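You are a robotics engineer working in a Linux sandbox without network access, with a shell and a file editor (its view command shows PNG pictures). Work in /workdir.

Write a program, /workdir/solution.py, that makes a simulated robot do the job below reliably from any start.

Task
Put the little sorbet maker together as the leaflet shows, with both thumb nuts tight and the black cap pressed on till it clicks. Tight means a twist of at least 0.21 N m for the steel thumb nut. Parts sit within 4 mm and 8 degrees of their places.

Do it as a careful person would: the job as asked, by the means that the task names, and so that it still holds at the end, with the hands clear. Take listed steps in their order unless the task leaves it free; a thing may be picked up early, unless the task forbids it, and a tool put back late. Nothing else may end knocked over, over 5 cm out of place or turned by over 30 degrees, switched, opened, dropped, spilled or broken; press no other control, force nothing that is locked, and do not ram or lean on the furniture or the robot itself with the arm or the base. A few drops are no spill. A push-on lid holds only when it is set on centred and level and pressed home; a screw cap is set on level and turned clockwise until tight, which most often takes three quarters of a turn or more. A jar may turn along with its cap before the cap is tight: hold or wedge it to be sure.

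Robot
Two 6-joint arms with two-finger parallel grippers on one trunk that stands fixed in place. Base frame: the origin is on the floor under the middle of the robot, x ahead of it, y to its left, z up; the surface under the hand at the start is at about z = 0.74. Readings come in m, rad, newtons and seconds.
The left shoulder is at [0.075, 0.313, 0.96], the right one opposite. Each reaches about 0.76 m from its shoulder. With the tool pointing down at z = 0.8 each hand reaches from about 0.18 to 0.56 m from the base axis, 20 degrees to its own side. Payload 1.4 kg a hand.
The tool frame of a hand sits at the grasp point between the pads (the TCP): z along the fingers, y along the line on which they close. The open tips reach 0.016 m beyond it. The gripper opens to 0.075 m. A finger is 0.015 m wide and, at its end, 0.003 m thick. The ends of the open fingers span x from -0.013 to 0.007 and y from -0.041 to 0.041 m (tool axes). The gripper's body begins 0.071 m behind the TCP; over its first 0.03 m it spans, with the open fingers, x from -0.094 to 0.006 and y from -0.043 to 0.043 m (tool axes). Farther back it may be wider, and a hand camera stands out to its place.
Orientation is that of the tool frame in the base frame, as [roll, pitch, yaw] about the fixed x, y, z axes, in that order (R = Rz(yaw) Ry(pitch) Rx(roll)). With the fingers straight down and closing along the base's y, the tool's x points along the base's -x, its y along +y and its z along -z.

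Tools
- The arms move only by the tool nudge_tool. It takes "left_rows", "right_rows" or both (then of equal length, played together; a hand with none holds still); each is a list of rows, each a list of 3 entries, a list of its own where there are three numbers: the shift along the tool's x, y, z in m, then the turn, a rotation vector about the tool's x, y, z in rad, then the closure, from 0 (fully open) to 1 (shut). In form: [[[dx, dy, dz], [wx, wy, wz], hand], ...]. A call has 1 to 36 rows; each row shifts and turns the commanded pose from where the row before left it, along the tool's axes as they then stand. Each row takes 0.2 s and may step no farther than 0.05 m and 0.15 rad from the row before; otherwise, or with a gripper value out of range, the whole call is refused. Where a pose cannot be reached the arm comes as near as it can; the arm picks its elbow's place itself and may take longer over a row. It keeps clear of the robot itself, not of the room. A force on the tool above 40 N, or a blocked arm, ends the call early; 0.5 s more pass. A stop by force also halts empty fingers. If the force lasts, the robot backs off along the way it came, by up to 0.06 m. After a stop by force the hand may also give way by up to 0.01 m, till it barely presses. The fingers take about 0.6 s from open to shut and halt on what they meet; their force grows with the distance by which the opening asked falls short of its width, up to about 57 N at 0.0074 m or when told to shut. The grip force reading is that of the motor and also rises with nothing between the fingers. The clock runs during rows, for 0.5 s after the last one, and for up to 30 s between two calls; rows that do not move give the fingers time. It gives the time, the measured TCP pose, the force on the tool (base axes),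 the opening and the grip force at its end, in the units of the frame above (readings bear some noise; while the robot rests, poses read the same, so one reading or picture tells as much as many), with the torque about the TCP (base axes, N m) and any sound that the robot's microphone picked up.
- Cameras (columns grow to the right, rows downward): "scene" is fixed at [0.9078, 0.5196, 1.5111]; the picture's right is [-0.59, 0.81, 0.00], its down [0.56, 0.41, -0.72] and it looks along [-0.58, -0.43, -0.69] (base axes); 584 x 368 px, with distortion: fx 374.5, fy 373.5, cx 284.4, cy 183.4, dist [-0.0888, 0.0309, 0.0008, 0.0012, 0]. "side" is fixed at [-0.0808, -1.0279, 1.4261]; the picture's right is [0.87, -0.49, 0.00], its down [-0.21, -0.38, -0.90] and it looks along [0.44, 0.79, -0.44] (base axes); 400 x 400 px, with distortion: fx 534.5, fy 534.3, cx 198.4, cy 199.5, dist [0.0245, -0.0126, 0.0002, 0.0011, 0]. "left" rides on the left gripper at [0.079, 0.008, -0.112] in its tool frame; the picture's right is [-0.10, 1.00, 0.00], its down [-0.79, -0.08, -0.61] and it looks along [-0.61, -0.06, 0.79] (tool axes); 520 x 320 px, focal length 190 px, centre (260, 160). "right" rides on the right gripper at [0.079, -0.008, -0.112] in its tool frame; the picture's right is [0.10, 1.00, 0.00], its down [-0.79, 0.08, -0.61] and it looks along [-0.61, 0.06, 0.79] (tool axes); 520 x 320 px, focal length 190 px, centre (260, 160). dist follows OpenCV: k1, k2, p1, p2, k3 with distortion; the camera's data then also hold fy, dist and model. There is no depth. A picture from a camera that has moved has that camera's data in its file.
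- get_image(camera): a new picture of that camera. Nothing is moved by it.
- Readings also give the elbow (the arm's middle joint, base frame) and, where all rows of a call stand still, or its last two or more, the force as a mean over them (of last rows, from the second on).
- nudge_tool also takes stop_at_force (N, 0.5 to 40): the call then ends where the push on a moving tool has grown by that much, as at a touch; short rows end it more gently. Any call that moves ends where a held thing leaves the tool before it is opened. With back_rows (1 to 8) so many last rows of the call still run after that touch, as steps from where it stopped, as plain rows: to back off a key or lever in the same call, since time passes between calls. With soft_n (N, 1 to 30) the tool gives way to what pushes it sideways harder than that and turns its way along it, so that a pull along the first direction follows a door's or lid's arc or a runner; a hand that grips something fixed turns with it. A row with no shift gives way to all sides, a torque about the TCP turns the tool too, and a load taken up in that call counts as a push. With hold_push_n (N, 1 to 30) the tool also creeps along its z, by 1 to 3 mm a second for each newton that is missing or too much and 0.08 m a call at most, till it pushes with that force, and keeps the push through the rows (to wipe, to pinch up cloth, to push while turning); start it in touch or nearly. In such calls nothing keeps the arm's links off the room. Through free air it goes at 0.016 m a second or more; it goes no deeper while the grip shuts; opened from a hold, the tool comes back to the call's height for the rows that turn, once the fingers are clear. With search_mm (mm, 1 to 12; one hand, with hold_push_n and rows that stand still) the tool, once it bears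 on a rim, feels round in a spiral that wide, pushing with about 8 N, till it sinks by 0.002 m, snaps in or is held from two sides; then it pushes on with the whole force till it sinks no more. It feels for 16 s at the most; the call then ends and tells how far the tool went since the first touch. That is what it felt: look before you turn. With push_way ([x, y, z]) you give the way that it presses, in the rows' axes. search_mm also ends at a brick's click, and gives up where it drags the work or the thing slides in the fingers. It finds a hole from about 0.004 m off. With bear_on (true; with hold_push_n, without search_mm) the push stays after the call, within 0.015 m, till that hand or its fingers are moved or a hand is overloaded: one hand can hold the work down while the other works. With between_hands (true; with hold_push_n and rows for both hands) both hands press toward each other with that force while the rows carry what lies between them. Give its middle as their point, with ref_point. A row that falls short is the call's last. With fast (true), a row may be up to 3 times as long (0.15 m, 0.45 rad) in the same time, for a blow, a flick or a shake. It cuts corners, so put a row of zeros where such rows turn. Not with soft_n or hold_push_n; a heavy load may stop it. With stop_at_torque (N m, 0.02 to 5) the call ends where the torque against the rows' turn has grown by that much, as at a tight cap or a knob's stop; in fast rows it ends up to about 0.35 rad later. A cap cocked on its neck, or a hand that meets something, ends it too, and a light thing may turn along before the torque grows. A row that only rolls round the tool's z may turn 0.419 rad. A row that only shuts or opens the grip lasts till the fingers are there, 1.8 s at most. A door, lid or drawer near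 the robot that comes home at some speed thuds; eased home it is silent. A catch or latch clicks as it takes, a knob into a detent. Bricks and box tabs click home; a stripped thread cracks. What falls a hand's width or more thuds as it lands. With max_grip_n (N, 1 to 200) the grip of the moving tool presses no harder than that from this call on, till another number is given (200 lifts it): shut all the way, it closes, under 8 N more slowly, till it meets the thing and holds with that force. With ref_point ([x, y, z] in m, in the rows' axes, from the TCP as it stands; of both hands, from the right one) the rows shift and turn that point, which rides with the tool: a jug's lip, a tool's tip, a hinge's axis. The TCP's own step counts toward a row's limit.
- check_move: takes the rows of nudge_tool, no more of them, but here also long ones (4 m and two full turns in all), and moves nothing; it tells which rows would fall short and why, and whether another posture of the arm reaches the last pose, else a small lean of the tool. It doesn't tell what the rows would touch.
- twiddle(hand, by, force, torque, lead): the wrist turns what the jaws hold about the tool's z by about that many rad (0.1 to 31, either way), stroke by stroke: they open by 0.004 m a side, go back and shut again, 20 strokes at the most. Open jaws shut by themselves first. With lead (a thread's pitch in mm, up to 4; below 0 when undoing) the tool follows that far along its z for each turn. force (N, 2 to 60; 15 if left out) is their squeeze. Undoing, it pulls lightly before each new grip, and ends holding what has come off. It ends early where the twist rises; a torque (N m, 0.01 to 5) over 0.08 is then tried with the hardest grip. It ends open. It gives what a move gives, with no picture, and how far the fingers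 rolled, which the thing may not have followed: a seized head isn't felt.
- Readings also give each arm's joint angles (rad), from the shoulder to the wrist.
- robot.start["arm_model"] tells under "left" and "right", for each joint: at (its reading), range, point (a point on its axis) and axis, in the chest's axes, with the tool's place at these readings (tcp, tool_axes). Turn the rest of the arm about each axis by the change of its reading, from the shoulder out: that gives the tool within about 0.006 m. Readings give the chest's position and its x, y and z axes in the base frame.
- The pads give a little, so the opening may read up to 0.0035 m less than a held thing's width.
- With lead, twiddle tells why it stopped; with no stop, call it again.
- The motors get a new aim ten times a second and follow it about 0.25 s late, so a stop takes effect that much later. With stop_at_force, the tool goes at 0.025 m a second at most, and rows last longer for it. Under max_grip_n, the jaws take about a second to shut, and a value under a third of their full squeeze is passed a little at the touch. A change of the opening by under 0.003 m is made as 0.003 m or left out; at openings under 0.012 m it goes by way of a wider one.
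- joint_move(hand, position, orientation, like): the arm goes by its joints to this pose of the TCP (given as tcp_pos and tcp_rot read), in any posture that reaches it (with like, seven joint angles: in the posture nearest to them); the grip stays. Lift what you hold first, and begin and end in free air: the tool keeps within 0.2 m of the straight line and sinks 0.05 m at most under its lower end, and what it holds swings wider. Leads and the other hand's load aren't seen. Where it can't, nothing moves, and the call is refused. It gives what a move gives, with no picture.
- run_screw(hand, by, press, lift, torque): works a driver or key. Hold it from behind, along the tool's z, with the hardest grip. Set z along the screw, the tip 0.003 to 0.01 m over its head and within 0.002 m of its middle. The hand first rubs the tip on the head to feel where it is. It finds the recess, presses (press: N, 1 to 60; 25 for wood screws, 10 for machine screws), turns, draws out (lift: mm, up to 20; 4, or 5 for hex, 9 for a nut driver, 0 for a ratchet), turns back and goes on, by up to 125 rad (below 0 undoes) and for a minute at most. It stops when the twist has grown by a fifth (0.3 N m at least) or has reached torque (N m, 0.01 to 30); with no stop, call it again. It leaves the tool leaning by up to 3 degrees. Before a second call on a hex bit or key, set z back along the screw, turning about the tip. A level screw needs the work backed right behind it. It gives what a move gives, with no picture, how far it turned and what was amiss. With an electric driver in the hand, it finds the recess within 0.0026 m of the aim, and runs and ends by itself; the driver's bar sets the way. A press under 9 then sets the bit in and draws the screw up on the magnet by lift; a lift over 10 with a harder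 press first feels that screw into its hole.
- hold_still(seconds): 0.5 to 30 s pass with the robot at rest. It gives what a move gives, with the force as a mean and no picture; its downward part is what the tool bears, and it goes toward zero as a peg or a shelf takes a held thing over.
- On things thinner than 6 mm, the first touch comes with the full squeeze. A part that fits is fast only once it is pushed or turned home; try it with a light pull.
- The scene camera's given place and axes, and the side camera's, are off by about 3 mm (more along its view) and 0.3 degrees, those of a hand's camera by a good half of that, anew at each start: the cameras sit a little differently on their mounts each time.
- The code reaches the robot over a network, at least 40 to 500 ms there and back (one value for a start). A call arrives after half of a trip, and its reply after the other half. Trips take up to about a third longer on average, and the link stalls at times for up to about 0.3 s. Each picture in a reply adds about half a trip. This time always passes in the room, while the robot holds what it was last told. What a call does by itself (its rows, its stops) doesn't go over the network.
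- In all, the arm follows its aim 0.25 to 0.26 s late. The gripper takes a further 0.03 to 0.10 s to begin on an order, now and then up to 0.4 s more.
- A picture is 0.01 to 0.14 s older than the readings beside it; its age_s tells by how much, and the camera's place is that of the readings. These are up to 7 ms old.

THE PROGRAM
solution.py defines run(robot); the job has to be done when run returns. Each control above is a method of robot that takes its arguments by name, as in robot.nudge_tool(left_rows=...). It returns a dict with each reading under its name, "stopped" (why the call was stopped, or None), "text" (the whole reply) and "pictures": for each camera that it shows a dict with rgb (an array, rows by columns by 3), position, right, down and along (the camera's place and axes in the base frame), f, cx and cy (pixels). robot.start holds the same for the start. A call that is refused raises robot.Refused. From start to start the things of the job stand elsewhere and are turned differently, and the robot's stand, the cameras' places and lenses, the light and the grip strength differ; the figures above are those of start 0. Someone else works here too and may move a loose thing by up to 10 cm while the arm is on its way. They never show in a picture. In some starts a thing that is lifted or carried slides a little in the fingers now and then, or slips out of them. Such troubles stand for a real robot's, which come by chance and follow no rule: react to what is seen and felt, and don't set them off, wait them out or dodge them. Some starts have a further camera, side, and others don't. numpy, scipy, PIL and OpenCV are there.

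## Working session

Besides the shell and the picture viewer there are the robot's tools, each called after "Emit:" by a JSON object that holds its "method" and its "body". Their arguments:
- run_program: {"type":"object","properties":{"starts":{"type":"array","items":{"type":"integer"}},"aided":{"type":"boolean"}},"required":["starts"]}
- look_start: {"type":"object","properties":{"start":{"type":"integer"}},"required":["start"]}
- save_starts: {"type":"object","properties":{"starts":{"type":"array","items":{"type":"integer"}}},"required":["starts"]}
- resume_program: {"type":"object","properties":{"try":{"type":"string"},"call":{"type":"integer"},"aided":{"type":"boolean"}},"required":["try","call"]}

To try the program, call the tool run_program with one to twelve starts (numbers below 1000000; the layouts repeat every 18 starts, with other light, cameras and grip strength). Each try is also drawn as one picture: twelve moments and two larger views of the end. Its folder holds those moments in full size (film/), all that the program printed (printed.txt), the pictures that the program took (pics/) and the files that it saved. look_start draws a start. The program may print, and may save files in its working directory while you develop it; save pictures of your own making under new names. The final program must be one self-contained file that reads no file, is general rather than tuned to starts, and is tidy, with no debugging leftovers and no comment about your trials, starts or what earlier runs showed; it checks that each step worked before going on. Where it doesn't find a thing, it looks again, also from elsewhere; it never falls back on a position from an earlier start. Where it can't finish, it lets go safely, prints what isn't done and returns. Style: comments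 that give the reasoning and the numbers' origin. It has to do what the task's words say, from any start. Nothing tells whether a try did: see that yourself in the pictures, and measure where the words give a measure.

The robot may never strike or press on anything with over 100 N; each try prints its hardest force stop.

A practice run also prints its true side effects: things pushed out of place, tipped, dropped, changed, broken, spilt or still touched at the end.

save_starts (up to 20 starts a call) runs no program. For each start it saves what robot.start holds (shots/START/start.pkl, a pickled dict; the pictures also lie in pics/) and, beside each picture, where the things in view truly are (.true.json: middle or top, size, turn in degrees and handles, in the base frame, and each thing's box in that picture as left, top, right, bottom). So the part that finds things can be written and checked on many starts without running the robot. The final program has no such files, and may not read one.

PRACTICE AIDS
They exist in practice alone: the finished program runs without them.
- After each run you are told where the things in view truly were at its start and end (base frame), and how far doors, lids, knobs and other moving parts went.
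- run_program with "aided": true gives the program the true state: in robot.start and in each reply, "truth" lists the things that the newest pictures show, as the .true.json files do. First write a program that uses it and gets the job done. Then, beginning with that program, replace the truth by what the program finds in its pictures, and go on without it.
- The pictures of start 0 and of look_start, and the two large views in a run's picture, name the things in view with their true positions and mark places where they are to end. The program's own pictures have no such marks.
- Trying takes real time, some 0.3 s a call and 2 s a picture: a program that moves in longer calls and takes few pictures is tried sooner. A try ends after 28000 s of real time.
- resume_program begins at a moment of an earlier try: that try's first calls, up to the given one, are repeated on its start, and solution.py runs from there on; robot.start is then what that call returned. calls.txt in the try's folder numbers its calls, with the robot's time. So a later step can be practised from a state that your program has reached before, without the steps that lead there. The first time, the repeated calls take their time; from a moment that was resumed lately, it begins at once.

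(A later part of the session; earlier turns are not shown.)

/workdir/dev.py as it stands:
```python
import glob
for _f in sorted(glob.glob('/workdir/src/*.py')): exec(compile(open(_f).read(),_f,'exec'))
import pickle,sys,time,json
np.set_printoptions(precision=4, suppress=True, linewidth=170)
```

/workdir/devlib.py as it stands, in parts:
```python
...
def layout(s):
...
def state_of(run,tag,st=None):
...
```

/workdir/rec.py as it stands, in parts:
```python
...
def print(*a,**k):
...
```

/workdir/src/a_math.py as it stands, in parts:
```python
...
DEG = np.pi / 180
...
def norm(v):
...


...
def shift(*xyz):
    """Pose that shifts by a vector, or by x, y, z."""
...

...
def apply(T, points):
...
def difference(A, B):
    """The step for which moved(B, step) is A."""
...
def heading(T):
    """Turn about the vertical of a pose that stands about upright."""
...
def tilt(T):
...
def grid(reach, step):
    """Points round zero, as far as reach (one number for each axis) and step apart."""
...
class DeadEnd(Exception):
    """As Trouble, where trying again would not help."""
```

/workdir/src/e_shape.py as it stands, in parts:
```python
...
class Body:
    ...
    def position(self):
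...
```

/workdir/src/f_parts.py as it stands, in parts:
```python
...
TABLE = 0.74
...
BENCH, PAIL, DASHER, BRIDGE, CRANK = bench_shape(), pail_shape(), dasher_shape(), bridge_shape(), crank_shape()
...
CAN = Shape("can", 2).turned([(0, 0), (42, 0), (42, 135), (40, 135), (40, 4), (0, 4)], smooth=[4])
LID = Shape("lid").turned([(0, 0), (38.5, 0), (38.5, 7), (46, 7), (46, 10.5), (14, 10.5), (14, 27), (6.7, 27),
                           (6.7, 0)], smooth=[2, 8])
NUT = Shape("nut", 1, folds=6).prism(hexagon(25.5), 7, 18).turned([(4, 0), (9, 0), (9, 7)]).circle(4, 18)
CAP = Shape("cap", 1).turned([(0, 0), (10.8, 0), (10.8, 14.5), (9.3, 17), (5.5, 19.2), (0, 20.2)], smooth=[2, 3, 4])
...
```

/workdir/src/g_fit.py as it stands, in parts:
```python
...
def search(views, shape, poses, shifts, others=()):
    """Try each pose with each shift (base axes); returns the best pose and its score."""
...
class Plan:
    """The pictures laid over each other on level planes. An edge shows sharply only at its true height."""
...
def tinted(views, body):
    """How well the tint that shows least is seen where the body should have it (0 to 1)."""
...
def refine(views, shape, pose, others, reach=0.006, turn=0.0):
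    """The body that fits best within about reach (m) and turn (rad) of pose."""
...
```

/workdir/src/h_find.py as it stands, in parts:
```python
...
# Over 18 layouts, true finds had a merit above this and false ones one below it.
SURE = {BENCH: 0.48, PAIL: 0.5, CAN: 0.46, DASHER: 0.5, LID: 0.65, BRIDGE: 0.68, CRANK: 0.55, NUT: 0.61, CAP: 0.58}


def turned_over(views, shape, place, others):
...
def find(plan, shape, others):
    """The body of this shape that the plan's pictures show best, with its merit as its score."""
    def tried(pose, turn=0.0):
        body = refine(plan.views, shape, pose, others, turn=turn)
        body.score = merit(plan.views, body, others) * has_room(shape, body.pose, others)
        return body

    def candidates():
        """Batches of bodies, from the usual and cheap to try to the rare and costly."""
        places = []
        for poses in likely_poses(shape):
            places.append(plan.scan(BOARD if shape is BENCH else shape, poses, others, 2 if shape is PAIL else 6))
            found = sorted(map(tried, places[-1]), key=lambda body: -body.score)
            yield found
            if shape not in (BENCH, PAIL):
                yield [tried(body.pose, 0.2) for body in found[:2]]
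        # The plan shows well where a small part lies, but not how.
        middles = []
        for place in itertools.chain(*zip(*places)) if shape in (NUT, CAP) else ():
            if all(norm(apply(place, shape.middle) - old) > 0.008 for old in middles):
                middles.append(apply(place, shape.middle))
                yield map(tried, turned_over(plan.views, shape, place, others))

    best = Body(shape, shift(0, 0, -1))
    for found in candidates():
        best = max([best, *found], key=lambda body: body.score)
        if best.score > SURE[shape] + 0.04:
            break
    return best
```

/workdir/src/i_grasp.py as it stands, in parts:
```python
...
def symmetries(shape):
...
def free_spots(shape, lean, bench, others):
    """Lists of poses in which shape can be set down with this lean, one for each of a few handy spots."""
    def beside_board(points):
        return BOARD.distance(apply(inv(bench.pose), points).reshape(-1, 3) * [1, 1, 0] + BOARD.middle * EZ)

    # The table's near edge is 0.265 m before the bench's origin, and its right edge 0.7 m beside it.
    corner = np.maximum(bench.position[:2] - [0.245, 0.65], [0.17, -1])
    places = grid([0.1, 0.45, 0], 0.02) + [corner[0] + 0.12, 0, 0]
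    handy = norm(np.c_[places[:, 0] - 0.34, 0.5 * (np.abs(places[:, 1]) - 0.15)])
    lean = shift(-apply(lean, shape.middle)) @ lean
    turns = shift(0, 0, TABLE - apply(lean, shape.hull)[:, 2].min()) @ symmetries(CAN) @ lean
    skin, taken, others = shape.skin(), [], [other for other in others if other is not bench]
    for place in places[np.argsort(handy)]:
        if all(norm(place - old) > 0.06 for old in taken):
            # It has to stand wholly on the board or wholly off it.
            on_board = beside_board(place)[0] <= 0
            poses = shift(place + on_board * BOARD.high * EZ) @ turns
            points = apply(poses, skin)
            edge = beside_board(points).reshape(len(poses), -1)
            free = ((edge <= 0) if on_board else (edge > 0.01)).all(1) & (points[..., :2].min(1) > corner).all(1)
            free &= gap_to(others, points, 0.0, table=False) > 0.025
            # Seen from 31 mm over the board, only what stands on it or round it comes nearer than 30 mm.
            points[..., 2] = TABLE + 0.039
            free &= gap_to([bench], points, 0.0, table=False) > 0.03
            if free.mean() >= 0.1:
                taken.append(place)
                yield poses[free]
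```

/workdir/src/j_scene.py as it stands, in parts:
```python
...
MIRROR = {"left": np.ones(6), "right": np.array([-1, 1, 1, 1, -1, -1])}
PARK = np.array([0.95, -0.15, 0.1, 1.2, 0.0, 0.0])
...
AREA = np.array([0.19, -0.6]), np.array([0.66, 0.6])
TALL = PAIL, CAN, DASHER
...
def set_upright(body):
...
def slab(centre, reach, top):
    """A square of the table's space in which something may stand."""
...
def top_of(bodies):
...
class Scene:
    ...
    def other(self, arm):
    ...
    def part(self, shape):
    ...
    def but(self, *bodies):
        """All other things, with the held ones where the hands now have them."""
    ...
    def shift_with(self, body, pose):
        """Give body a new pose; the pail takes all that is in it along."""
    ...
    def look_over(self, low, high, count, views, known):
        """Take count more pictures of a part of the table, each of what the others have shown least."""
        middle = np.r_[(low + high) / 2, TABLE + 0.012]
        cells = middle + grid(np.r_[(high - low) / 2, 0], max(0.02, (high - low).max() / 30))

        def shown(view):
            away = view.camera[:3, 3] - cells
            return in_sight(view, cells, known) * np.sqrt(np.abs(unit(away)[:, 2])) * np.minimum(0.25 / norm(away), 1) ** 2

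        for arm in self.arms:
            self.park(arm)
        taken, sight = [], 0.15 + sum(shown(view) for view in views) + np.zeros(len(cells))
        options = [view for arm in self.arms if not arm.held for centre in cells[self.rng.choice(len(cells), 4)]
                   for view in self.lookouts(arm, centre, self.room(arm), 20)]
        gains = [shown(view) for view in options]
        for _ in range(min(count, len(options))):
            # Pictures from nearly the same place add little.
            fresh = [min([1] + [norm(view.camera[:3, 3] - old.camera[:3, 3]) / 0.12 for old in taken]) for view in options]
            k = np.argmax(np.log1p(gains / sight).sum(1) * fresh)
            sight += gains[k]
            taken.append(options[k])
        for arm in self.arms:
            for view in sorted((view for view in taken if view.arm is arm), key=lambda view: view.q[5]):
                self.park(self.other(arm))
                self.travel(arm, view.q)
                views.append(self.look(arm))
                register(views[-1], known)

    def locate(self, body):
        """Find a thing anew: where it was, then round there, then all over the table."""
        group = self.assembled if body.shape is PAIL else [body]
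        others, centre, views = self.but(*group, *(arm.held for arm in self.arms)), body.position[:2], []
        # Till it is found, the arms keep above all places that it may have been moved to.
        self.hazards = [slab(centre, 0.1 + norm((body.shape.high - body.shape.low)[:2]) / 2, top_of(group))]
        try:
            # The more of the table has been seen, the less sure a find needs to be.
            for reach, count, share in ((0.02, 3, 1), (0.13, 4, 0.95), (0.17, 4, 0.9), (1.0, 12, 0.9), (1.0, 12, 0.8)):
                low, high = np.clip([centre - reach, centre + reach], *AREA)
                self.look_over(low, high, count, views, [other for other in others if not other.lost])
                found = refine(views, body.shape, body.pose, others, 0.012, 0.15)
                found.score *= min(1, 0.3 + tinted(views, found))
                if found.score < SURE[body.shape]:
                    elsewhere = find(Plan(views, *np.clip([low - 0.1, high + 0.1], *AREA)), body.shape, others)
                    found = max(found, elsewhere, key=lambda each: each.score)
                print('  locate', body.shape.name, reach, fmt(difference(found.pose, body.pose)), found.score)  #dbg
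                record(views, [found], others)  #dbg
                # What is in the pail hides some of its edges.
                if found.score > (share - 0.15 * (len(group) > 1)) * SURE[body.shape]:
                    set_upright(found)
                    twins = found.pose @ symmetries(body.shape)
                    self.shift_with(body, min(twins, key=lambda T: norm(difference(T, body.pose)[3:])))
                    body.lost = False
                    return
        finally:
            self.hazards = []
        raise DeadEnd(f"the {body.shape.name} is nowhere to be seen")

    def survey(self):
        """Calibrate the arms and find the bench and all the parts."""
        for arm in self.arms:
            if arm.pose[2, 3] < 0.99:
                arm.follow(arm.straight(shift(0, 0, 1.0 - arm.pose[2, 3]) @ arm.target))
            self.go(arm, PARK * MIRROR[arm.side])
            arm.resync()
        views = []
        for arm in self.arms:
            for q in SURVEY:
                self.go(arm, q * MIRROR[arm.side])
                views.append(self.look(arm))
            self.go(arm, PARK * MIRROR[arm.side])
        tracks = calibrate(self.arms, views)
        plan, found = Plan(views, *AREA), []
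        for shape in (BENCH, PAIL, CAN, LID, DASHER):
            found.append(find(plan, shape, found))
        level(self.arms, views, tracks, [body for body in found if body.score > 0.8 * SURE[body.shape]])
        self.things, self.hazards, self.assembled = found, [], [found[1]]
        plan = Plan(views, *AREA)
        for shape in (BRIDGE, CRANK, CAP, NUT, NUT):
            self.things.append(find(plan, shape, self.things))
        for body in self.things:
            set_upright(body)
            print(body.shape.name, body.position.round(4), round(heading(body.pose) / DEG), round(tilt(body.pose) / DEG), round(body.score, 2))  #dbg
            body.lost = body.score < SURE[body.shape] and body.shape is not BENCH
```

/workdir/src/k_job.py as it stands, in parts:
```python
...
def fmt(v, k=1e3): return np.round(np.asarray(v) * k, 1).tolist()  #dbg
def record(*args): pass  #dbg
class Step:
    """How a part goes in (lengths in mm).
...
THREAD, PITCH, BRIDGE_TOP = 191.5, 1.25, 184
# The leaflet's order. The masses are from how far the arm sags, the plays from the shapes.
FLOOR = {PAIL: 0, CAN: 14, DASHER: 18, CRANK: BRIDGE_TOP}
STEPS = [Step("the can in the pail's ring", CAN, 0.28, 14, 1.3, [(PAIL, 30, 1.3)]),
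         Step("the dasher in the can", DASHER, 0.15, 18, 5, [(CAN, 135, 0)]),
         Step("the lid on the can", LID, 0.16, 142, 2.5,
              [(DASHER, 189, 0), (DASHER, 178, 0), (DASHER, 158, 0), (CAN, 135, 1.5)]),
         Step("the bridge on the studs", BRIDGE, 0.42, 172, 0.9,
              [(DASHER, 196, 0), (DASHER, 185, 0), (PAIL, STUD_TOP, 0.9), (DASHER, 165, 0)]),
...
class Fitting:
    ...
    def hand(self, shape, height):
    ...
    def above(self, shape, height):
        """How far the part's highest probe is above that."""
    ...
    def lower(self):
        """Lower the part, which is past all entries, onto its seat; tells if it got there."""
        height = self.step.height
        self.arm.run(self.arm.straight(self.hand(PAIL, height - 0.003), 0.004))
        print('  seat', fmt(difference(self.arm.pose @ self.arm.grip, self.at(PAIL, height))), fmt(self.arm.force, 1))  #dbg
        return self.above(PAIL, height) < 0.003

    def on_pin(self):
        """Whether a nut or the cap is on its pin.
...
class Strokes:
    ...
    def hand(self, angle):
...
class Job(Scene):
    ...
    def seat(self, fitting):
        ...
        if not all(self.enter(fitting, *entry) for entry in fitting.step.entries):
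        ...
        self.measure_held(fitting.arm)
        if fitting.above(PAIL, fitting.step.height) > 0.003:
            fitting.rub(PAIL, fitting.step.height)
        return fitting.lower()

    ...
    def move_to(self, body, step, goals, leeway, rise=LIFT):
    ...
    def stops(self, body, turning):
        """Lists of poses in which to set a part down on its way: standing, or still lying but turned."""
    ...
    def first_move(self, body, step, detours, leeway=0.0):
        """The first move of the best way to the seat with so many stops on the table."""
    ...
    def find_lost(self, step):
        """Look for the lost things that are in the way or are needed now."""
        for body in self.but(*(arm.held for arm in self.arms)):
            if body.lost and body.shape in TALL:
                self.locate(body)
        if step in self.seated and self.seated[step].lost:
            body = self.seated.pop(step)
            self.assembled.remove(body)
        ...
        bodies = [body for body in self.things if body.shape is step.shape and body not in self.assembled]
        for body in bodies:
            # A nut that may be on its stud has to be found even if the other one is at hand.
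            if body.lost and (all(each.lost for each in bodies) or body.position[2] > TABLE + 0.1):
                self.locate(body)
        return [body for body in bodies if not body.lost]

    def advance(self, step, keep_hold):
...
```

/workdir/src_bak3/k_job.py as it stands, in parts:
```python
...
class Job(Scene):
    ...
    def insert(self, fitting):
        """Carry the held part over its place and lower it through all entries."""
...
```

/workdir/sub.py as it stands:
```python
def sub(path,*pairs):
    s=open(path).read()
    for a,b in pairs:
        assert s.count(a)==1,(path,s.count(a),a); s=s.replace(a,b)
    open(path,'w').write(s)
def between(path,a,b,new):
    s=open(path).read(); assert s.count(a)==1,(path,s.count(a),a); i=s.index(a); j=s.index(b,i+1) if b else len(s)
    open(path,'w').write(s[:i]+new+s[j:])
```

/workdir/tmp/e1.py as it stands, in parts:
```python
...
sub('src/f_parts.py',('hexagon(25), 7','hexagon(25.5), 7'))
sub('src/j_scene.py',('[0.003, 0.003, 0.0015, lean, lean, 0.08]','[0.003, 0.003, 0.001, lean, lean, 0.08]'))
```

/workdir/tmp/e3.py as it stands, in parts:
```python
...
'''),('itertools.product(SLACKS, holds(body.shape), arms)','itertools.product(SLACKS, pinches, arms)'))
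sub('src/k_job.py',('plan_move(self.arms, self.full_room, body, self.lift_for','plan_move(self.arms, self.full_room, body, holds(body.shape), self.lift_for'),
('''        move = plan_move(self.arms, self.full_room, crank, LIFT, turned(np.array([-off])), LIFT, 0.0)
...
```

```bash
cd /workdir && cat > tmp/s4.py <<'E'
import os; os.environ['OMP_NUM_THREADS']=os.environ['OPENBLAS_NUM_THREADS']='1'
import sys; sys.path.insert(0,'/workdir')
from devlib import *
J=state_of('023_start69','2lid'); b=J.part(BRIDGE); bench=J.part(BENCH); step=STEPS[3]
for arm in J.arms: arm.q=arm.goal=PARK*MIRROR[arm.side]
for fix in (0,1):
    if fix: J.things[-1].pose=shift(.636,-.055,.74)
    start=b.pose
    for poses in J.stops(b,False):
        m=J.move_to(b,step,poses,0.); o=''
        if m.arm:
            b.pose=m.goal; n=J.first_move(b,step,0); b.pose=start; o='%s %.1f head %d -> %.1f'%(m.arm.side,m.cost,heading(m.goal)/DEG,n.cost)
        print(fix,poses[0,:2,3].round(2),len(poses),o)
E
sed -i 's/table=False) > 0.025/table=False) > 0.015/' src/i_grasp.py; python3 tmp/s4.py; cat tmp/s3.out; grep -h -B0 "adopt?" runs/02[23]_*/log.txt | wc -l; for p in can dasher lid bridge nut crank cap; do echo $p $(for r in runs/02[23]_*; do grep -B1 -e "checkpoint .$p" $r/log.txt | grep "adopt?" | sed 's/.*adopt? \[[^,]*, [^,]*, \([^,]*\),.*/\1/'; done); done
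```

```text
0 [ 0.48 -0.18] 4 
0 [ 0.48 -0.26] 6 
0 [ 0.5  -0.12] 10 
0 [ 0.5  -0.32] 6 
0 [ 0.54 -0.18] 14 
0 [ 0.54 -0.26] 18 
0 [ 0.56 -0.1 ] 4 
0 [ 0.58 -0.04] 4 
0 [ 0.6  -0.16] 6 
0 [ 0.6  -0.24] 6 
0 [0.6  0.02] 6 
1 [ 0.44 -0.18] 3 
1 [ 0.44 -0.26] 6 
1 [ 0.5  -0.14] 12 
1 [ 0.5  -0.22] 24 
1 [ 0.5  -0.28] 14 
1 [ 0.56 -0.18] 14 
1 [ 0.56 -0.26] 14 
1 [ 0.58 -0.06] 4 
1 [0.6 0. ] 4 
012_start1  | cap 0.87 ok t2 2s | nut 0.74 ok t0 1s | nut 0.71 ok t1 1s | nut 0.42 XX[0.47 0.21] t168 45s | cap 0.88 ok t4 0s
011_start0  | cap 0.87 ok t1 3s | nut 0.67 ok t0 1s | nut 0.78 ok t63 5s | nut 0.44 XX[0.32 0.57] t86 42s | cap 0.87 ok t1 0s
227
can 1.2 1.2 1.2 1.4 1.1 1.5 1.8 1.2 1.3 1.2 1.0 0.7 0.9 1.3 1.1 0.6
dasher 0.4 0.6 0.9 0.2 0.5 0.7 0.8 0.7 0.4 0.8 0.5 0.5 0.4 0.5 0.4 0.7
lid 1.7 2.0 1.3 2.3 1.6 1.4 2.5 1.7 1.7 1.6 2.2 3.0 1.5 1.9 1.7 1.8
bridge -0.4 -0.1 -0.4 -0.1 -0.6 0.1 -0.5 0.1 -0.3 -0.6 -0.2 -0.0 -0.2 -0.4 -0.2
nut
crank 3.1 0.5 0.9 0.4 0.7 1.5 -0.3 0.4 0.6 1.2 0.5
cap
```

```bash
cd /workdir && grep -e "^bridge" -e "set down" tmp/mock15.txt; cat tmp/q2.py; python3 tmp/q4.py 15:3; python3 - <<'E'
import sys; sys.path.insert(0,'/workdir')
from devlib import *
for s in range(18):
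    L=layout(s); print(s,[(n.split()[-1],t['centre'][:2],t['yaw'],t['tilt']) for n in ('little sorbet pail','iron bridge') for t in L[n]])
E
```

```text
import sys; sys.path.insert(0,'/workdir')
from mock import *
def prep(s,upto):
    J,R,out=make(s)
    for step in STEPS[:upto]:
        b=[b for b in J.things if b.shape is step.shape and b not in J.assembled]
        b=b[0] if len(b)==1 else min(b,key=lambda b:J.first_move(b,step,0).cost)
        b.pose=J.part(PAIL).pose@step.seats[0]; assert J.adopt(b,step)
    return J
def why(J,body,step):
    turns=symmetries(body.shape)
    for (slack,t),(k,(width,hands,costs)),arm in itertools.product(SLACKS,enumerate(holds(body.shape)),J.arms):
        room=J.full_room(arm,width+slack,[body])
        taking=(body.pose@turns@hands[:,None]).reshape(-1,4,4)
        ok=(taking[:,2,2]<-.1)&(np.abs(taking[:,2,1])<.6); q=arm.solve(taking); rk=ok&(joint_room(q)>.05)
        g=np.full(len(q),-1.); g[rk]=room.gap(q[rk]) if rk.any() else 0
        c=stance_cost(room,taking,[way_in(taking)*hover_height(body,taking)[:,None]]).reshape(len(hands),-1).min(1)
        st=setting_costs(room,hands,J.part(PAIL).pose@step.seats,step.top-step.height).min(1)
        print('  slack',slack,'pinch',k,arm.side,'n',len(hands),'down',ok.sum(),'reach',rk.sum(),'best gap %.1f'%(g.max()*1e3),'take',np.isfinite(c).sum(),'set',np.isfinite(st).sum(),'both',np.isfinite(c+st).sum())
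if __name__=='__main__':
  for s,k in [a.split(':') for a in sys.argv[1:]]:
    s,k=int(s),int(k); J=prep(s,k); step=STEPS[k]
    for b in J.things:
        if b.shape is step.shape and b not in J.assembled: print(s,b.shape.name,b.position,tilt(b.pose)/DEG,b.score,'pail',J.part(PAIL).position,heading(J.part(PAIL).pose)/DEG); why(J,b,step)
15:3
  left leeway 0.003 detours 0 cost 16.2 width 30 centre [-0.004  0.     0.015] pitch 52/48 goal [0.486 0.012 0.911] 78 0  14s
0 [('pail', [0.402, -0.028], 167.0, 0), ('bridge', [0.518, 0.274], -90.0, 0)]
1 [('pail', [0.484, -0.027], -6.0, 0), ('bridge', [0.565, 0.277], -90.0, 0)]
2 [('pail', [0.486, 0.09], 164.0, 0), ('bridge', [0.569, 0.331], -94.0, 0)]
3 [('pail', [0.415, -0.084], -92.0, 0), ('bridge', [0.46, 0.173], -86.0, 0)]
4 [('pail', [0.398, 0.059], 106.0, 0), ('bridge', [0.548, 0.273], -90.0, 0)]
5 [('pail', [0.398, -0.053], -87.0, 0), ('bridge', [0.476, 0.227], -90.0, 0)]
6 [('pail', [0.447, -0.12], -16.0, 0), ('bridge', [0.565, 0.131], -90.0, 0)]
7 [('pail', [0.461, 0.059], -93.0, 0), ('bridge', [0.515, 0.327], -90.0, 0)]
8 [('pail', [0.353, 0.059], -34.0, 0), ('bridge', [0.492, 0.329], -102.0, 18)]
9 [('pail', [0.322, -0.036], 160.0, 0), ('bridge', [0.465, 0.227], -90.0, 0)]
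10 [('pail', [0.406, -0.141], -98.0, 0), ('bridge', [0.465, 0.127], -90.0, 0)]
11 [('pail', [0.468, 0.008], 154.0, 0), ('bridge', [0.555, 0.272], -85.0, 0)]
12 [('pail', [0.479, 0.015], -10.0, 0), ('bridge', [0.565, 0.277], -90.0, 0)]
13 [('pail', [0.511, -0.005], -87.0, 0), ('bridge', [0.565, 0.277], -90.0, 0)]
14 [('pail', [0.421, 0.014], -91.0, 0), ('bridge', [0.419, 0.268], -79.0, 25)]
15 [('pail', [0.478, 0.012], -102.0, 0), ('bridge', [0.561, 0.273], -82.0, 4)]
16 [('pail', [0.418, -0.176], -83.0, 0), ('bridge', [0.474, 0.122], -92.0, 0)]
17 [('pail', [0.452, 0.017], -94.0, 0), ('bridge', [0.445, 0.29], -124.0, 27)]
```

```bash
cd /workdir && python3 - <<'E'
from sub import *
sub('src/i_grasp.py',
("""    # The table's near edge is 0.265 m before the bench's origin, and its right edge 0.7 m beside it.
    corner = np.maximum(bench.position[:2] - [0.245, 0.65], [0.17, -1])
    places = grid([0.1, 0.45, 0], 0.02) + [corner[0] + 0.12, 0, 0]
""","""    # The table's near edge is 0.265 m before the bench's origin, and its right edge 0.7 m beside it.
    # With its middle 45 mm from them, only the bridge can stick out, and it cannot tip.
    corner = np.maximum(bench.position[:2] - [0.22, 0.655], [0.19, -1])
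    places = grid([0.1, 0.45, 0], 0.02) + [corner[0] + 0.1, 0, 0]
    places = places[places[:, 1] > corner[1]]
"""),
("""            free = ((edge <= 0) if on_board else (edge > 0.01)).all(1) & (points[..., :2].min(1) > corner).all(1)
""","""            free = ((edge <= 0) if on_board else (edge > 0.01)).all(1)
"""))
E
python3 tmp/s4.py; cat tmp/s3.out
```

```text
0 [ 0.4  -0.16] 6 left 5.7 head -165 -> 5.6
0 [ 0.4  -0.08] 10 
0 [ 0.4  -0.24] 4 left 6.9 head 135 -> 6.4
0 [ 0.4  -0.32] 18 
0 [ 0.46 -0.14] 12 left 7.4 head -165 -> inf
0 [ 0.46 -0.26] 6 
0 [ 0.46 -0.34] 20 
0 [0.4  0.44] 4 left 3.7 head -90 -> inf
0 [ 0.5 -0.2] 14 
0 [ 0.52 -0.12] 8 
0 [ 0.52 -0.28] 16 
0 [ 0.52 -0.36] 24 
0 [ 0.56 -0.18] 14 
0 [ 0.56 -0.06] 4 
1 [ 0.4  -0.16] 18 left 5.6 head 149 -> 5.8
1 [ 0.4  -0.08] 10 
1 [ 0.4  -0.24] 24 left 5.8 head 120 -> 5.7
1 [ 0.4  -0.32] 24 
1 [ 0.46 -0.14] 12 left 7.4 head -165 -> inf
1 [ 0.46 -0.22] 24 left 6.1 head 135 -> 12.0
1 [ 0.46 -0.28] 24 
1 [0.4  0.44] 4 left 3.7 head -90 -> inf
1 [ 0.46 -0.36] 24 
1 [ 0.52 -0.16] 16 
1 [ 0.52 -0.24] 24 
1 [ 0.52 -0.32] 24 
1 [ 0.54 -0.1 ] 4 
1 [ 0.58 -0.18] 6 
012_start1  | cap 0.87 ok t2 2s | nut 0.74 ok t0 1s | nut 0.71 ok t1 1s | nut 0.42 XX[0.47 0.21] t168 45s | cap 0.88 ok t4 0s
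011_start0  | cap 0.87 ok t1 3s | nut 0.67 ok t0 1s | nut 0.78 ok t63 5s | nut 0.44 XX[0.32 0.57] t86 42s | cap 0.87 ok t1 0s
011_start2  | cap 0.86 ok t2 3s | nut 0.74 ok t1 2s | nut 0.72 ok t0 1s | nut 0.58 XX[0.58 0.23] t3 52s | cap 0.86 ok t3 1s
012_start3  | cap 0.80 ok t1 3s | nut 0.76 ok t1 2s | nut 0.71 ok t0 1s | nut 0.48 XX[0.29 0.44] t84 54s | cap 0.79 ok t2 1s
```

```bash
cd /workdir && python3 - <<'E'
import re,glob
for f in sorted(glob.glob('runs/019_*/log.txt')+glob.glob('runs/02[23]_*/log.txt')):
    T={}; o=[]; last=None
    for l in open(f):
        m=re.search(r' T \d+ (\w+) \[(.*?)\] (\S+) (\S+) \[(.*?),',l)
        if m:
            T[m[1]]=(float(m[3]),float(m[5]),eval(m[2]))
            w=lambda a,p:(a+p/2)%p-p/2
            if m[1] in('dasher','crank') and 'dasher' in T and T['dasher'][1]>.75 and T['dasher'][1]<.76:
                c=T.get('crank'); s='d%+d'%w(T['dasher'][0]-T['pail'][0],180)
                if c and .90<c[1]<.93: s+='c%+d'%w(c[0]-T['pail'][0],90)
                if s!=last: o.append(s); last=s
        m=re.search(r'checkpoint .(\w+)',l)
        if m and o: o.append(m[1]+'|')
    print(f[5:16],' '.join(o))
E
cat runs/023_start65/printed.txt | cut -c1-260 | tail -30
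```

```text
019_start19 d+0 dasher| lid| bridge| d+1
019_start23 d+0 dasher| d+1 lid| bridge| d+0 d+1 d+0 nut| nut| d+1 d+1c+1 crank| d-1c+1 d-1c-1 d+1c-1 d+1c+1 d+0c+1 d+0c+0
019_start25 d+0 dasher| d+4 lid| d+3 bridge| nut|
019_start27 d-1 dasher| d+2 lid| bridge| nut| nut| d+3 d+2 d+2c+2 crank|
019_start28 d-1 dasher| d+0 lid| bridge|
019_start30 d-3
022_start37 d+0 dasher| lid| bridge| nut| nut| d-1 d-1c-1 crank| d+3c-1 d+3c+3 cap|
022_start41 d+1 dasher| lid| bridge| d+0 nut| d+1 nut| d+0 d+0c+0 crank| d+5c+0 d+5c+5 cap|
022_start42 d+0 dasher| d+1 lid| d+0 bridge| nut| nut| d+0c+0 crank| cap|
022_start43 d+0 dasher| lid| bridge| nut| d-1 d+0
022_start45 d+0 dasher| lid| bridge| nut|
022_start46 d+0 dasher| d+1 lid| bridge| nut| nut| d+1c+1 crank| d-1c+1 d-1c+0 cap| d+0c+0
022_start48 d+1 dasher| d+3 lid| d+2 bridge| nut| nut| d+1 d+1c+1 crank| d+0c+1 d+0c+0 cap|
022_start50 d+0 dasher| d-2 lid| bridge| nut| d-1 d-2 nut| d+0 d+0c-1 crank| d+0c+0 d+3c+0 d+3c+3 cap|
023_start54 d+0 dasher| d-1 lid| bridge| d+0 nut| d-1
023_start56 d+0 dasher| lid| d+1 bridge| nut| nut| d+0 d+0c+0 crank| d+1c+0 d+1c+1 cap|
023_start57 d+1 dasher| d+2 lid| bridge| d+1 nut| d+2 nut| d+1 d+0 d+0c+0 crank| d+1c+0 d+1c+1 cap|
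023_start58 d+1 dasher| d+3 lid| bridge| nut| nut| d+0 d+0c+0 crank| cap|
023_start62 d-1 dasher| d+0 lid| d-1 bridge| d+0 nut| d-1 nut| d+0 d+0c+0 crank| d+2c+0 d+2c+2 cap|
023_start65 d-1 dasher| d+1 lid| d+2 bridge| nut| nut| d-2 d-2c-2 crank| d-4c-2 d-4c-4 d-3c-4 cap|
023_start67 d+1 dasher| d+0 d+6 lid| d+5 bridge| d+4
023_start69 d-1 dasher| d-11 d-8 d-9 d-10 d-9 d-5 d-7 d-6 d-9 lid|
== end t 1391.2 calls 540 real 2692 cpu 118 rss 382
Trouble: the left arm did not get where it was sent (stopped in row 5 (left hand): the held thing left the tool; the commanded pose is now the measure
```

```bash
cd /workdir && for r in runs/019_start2[37] runs/02[23]_*; do echo "$r: $(awk '/checkpoint 5nut/{p=1} /checkpoint 6crank/{p=0} p' $r/log.txt | sed -e 's/^\[[0-9]*\]//' | grep -e '^  sink' -e '^  dip' -e '^  rubbed' -e '^  seat' -e ' T .* dasher' -e Trouble | sed -e 's/^  dip dasher 196.0 \[\[\([^]]*\)\]\].*/dip(\1)/' -e 's/^  sink dasher \([0-9]*\).0 /s\1:/' -e 's/^  rubbed.*/RUB/' -e 's/^  seat \[[^,]*, [^,]*, \([^,]*\),.*/seat:\1/' -e 's/.*T [0-9]* dasher \[[^]]*\] \([^ ]*\).*/<\1>/' | cut -c1-40| tr '\n' ' ')"; done; cat tmp/s3.out
```

```text
runs/019_start23: dip(0.6, 0.7, -3.6) dip(0.3, 1.2, -11.1) s185:-13.1 seat:-1.3 
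runs/019_start27: Trouble: the pail is not where it was t  dip(-0.2, -0.4, -4.6) s185:-7.1 seat:0.3 <-20.0> 
runs/022_start37: dip(-0.9, 0.1, 0.1) Trouble: the left arm cannot reach where dip(0.5, 0.1, -2.9) dip(-0.8, -0.3, -9.2) s185:-11.2 seat:0.6 <-10.0> 
runs/022_start41: <92.0> dip(0.9, 0.1, 1.1) Trouble: the left arm cannot reach where dip(1.0, 1.5, -4.3) s185:-8.6 seat:-0.3 <92.0> 
runs/022_start42: dip(-0.1, 0.3, -7.7) s185:-7.7 seat:-0.2 
runs/022_start43: 
runs/022_start45: 
runs/022_start46: <83.0> dip(0.5, 0.0, -6.6) s185:-4.4 seat:0.7 
runs/022_start48: dip(-0.2, 0.2, -6.0) s185:-8.7 seat:-0.3 <171.0> 
runs/022_start50: dip(0.6, 0.8, -1.5) dip(-0.2, 1.5, -9.5) s185:-9.5 seat:-0.4 <-92.0> 
runs/023_start54: 
runs/023_start56: <-16.0> dip(-0.1, -0.2, -1.0) RUB s196:-6.4 s185:-7.0 seat:-1.4 <-17.0> 
runs/023_start57: <88.0> dip(-0.5, 0.3, -5.5) s185:-8.9 seat:-0.1 <87.0> 
runs/023_start58: <110.0> dip(-0.8, 0.4, -6.7) s185:-8.3 seat:0.2 <107.0> 
runs/023_start62: dip(-0.3, 0.1, -4.7) s185:-7.4 seat:-0.3 
runs/023_start65: dip(-0.7, -0.6, 0.1) RUB s196:-8.8 s185:-9.7 seat:-0.4 <-28.0> 
runs/023_start67: 
runs/023_start69: 
012_start1  | cap 0.87 ok t2 2s | nut 0.74 ok t0 1s | nut 0.71 ok t1 1s | nut 0.42 XX[0.47 0.21] t168 45s | cap 0.88 ok t4 0s
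011_start0  | cap 0.87 ok t1 3s | nut 0.67 ok t0 1s | nut 0.78 ok t63 5s | nut 0.44 XX[0.32 0.57] t86 42s | cap 0.87 ok t1 0s
011_start2  | cap 0.86 ok t2 3s | nut 0.74 ok t1 2s | nut 0.72 ok t0 1s | nut 0.58 XX[0.58 0.23] t3 52s | cap 0.86 ok t3 1s
012_start3  | cap 0.80 ok t1 3s | nut 0.76 ok t1 2s | nut 0.71 ok t0 1s | nut 0.48 XX[0.29 0.44] t84 54s | cap 0.79 ok t2 1s
012_start5  | cap 0.86 ok t2 2s | nut 0.72 ok t1 1s | nut 0.67 ok t1 1s | nut 0.45 XX[0.37 0.29] t170 56s | cap 0.85 ok t1 0s
012_start4  | cap 0.68 ok t3 2s | nut 0.66 ok t1 1s | nut 0.55 ok t2 54s | nut 0.47 XX[ 0.56 -0.34] t119 40s | cap 0.70 ok t1 1s
```

```bash
cd /workdir && python3 - <<'E'
from sub import *
sub('src/k_job.py',
("""FLOOR = {PAIL: 0, CAN: 14, DASHER: 18, CRANK: BRIDGE_TOP}
STEPS = [Step("the can in the pail's ring", CAN, 0.28, 14, 1.3, [(PAIL, 30, 1.3)]),
         Step("the dasher in the can", DASHER, 0.15, 18, 5, [(CAN, 135, 0)]),
         Step("the lid on the can", LID, 0.16, 142, 2.5,
              [(DASHER, 189, 0), (DASHER, 178, 0), (DASHER, 158, 0), (CAN, 135, 1.5)]),
""","""FLOOR = {PAIL: 0, CAN: 15, DASHER: 18.5, CRANK: BRIDGE_TOP}
STEPS = [Step("the can in the pail's ring", CAN, 0.28, FLOOR[CAN], 1.3, [(PAIL, 31, 1.3)]),
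         Step("the dasher in the can", DASHER, 0.15, FLOOR[DASHER], 5, [(CAN, 135, 0)]),
         Step("the lid on the can", LID, 0.16, 144, 2.5,
              [(DASHER, 190, 0), (DASHER, 179, 0), (DASHER, 159, 0), (CAN, 136, 1.5)]),
"""),
("""        return self.above(PAIL, height) < 0.003

""","""        return self.above(PAIL, height) < 0.0035

"""),
("""        if fitting.above(PAIL, fitting.step.height) > 0.003:
""","""        if fitting.above(PAIL, fitting.step.height) > 0.0035:
"""),
("""        for body in self.but(*(arm.held for arm in self.arms)):
            if body.lost and body.shape in TALL:
                self.locate(body)
        if step in self.seated and self.seated[step].lost:
""","""        if step in self.seated and self.seated[step].lost:
"""),
("""        for body in bodies:
            # A nut that may be on its stud has to be found even if the other one is at hand.
            if body.lost and (all(each.lost for each in bodies) or body.position[2] > TABLE + 0.1):
                self.locate(body)
        return [body for body in bodies if not body.lost]
""","""        for body in self.things:
            if body.lost and (body.shape in TALL or body in bodies and step not in self.seated):
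                self.locate(body)
        return bodies
"""),
('''        """Look for the lost things that are in the way or are needed now."""''','''        """Look for the lost things that are in the way or are needed now; returns the parts at hand for the step."""'''))
between('src/j_scene.py','    def locate(self, body):','    def survey(self):','''    def locate(self, body):
        """Find a thing anew: where it was, then round there, then all over the table."""
        group, shape = self.assembled if body.shape is PAIL else [body], body.shape
        others, centre, views = self.but(*group, *(arm.held for arm in self.arms)), body.position[:2], []
        # What is in the pail hides some of its edges.
        sure = SURE[shape] * (0.85 if len(group) > 1 else 1)

        def seek(middle, reach, count, guess):
            low, high = np.clip([middle - reach, middle + reach], *AREA)
            self.look_over(low, high, count, views, [other for other in others if not other.lost])
            best = refine(views, shape, guess, others, 0.012, 0.15)
            best.score *= min(1, 0.3 + tinted(views, best))
            if best.score < sure + DOUBT:
                elsewhere = find(Plan(views, *np.clip([low - 0.1, high + 0.1], *AREA)), shape, others)
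                best = max(best, elsewhere, key=lambda each: each.score)
            print('  locate', shape.name, reach, fmt(difference(best.pose, body.pose)), round(tilt(best.pose) / DEG), best.score)  #dbg
            record(views, [best], others)  #dbg
            return best

        # Till it is found, the arms keep above all places that it may have been moved to.
        self.hazards = [slab(centre, 0.1 + norm((shape.high - shape.low)[:2]) / 2, min(top_of(group), TABLE + 0.02 + shape.size))]
        try:
            # The more of the table has been seen, the less sure a find needs to be.
            for reach, count, share in ((0.02, 3, 1), (0.13, 4, 0.95), (0.2, 5, 0.9), (1.0, 12, 0.9), (1.0, 12, 0.8)):
                found = seek(centre, reach, count, body.pose)
                if 0.75 * sure < found.score < sure + DOUBT:
                    found = seek(apply(found.pose, shape.middle)[:2], 0.02, 3, found.pose)
                if found.score > share * sure:
                    set_upright(found)
                    twins = found.pose @ symmetries(shape)
                    self.shift_with(body, min(twins, key=lambda T: norm(difference(T, body.pose)[3:])))
                    body.lost = False
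                    return
        finally:
            self.hazards = []
        raise DeadEnd(f"the {shape.name} is nowhere to be seen")

''')
sub('src/j_scene.py',
("""np.minimum(0.25 / norm(away), 1) ** 2""","""np.minimum(0.18 / norm(away), 1) ** 2"""),
("""        taken, sight = [], 0.15 + sum""","""        taken, sight = [], 0.08 + sum"""),
("""            body.lost = body.score < SURE[body.shape] and body.shape is not BENCH
""","""            body.lost = body.score < SURE[body.shape] and body.shape is not BENCH
        # What cannot be found now may show once the tall parts are out of the way.
        for body in self.things:
            with contextlib.suppress(Trouble, DeadEnd):
                if body.lost:
                    self.locate(body)
"""))
sub('src/h_find.py',
("""CRANK: 0.55, NUT: 0.61, CAP: 0.58}
""","""CRANK: 0.55, NUT: 0.61, CAP: 0.58}
DOUBT = 0.04
"""),("SURE[shape] + 0.04","SURE[shape] + DOUBT"))
E
sed -n '/def between/,/^$/p' sub.py; grep -n "def locate" -B3 src/j_scene.py | head; grep -n "def survey" -B3 src/j_scene.py; cat tmp/s3.out | cut -c1-150
```

```text
def between(path,a,b,new):
    s=open(path).read(); assert s.count(a)==1,(path,s.count(a),a); i=s.index(a); j=s.index(b,i+1) if b else len(s)
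    open(path,'w').write(s[:i]+new+s[j:])
244-                views.append(self.look(arm))
245-                register(views[-1], known)
246-
247:    def locate(self, body):
281-            self.hazards = []
282-        raise DeadEnd(f"the {shape.name} is nowhere to be seen")
283-
284:    def survey(self):
012_start1  | cap 0.87 ok t2 2s | nut 0.74 ok t0 1s | nut 0.71 ok t1 1s | nut 0.42 XX[0.47 0.21] t168 45s | cap 0.88 ok t4 0s
011_start0  | cap 0.87 ok t1 3s | nut 0.67 ok t0 1s | nut 0.78 ok t63 5s | nut 0.44 XX[0.32 0.57] t86 42s | cap 0.87 ok t1 0s
011_start2  | cap 0.86 ok t2 3s | nut 0.74 ok t1 2s | nut 0.72 ok t0 1s | nut 0.58 XX[0.58 0.23] t3 52s | cap 0.86 ok t3 1s
012_start3  | cap 0.80 ok t1 3s | nut 0.76 ok t1 2s | nut 0.71 ok t0 1s | nut 0.48 XX[0.29 0.44] t84 54s | cap 0.79 ok t2 1s
012_start5  | cap 0.86 ok t2 2s | nut 0.72 ok t1 1s | nut 0.67 ok t1 1s | nut 0.45 XX[0.37 0.29] t170 56s | cap 0.85 ok t1 0s
012_start4  | cap 0.68 ok t3 2s | nut 0.66 ok t1 1s | nut 0.55 ok t2 54s | nut 0.47 XX[ 0.56 -0.34] t119 40s | cap 0.70 ok t1 1s
012_start6  | cap 0.83 ok t1 2s | nut 0.74 ok t1 1s | nut 0.71 ok t1 1s | nut 0.52 XX[0.54 0.55] t160 44s | cap 0.83 ok t2 0s
```

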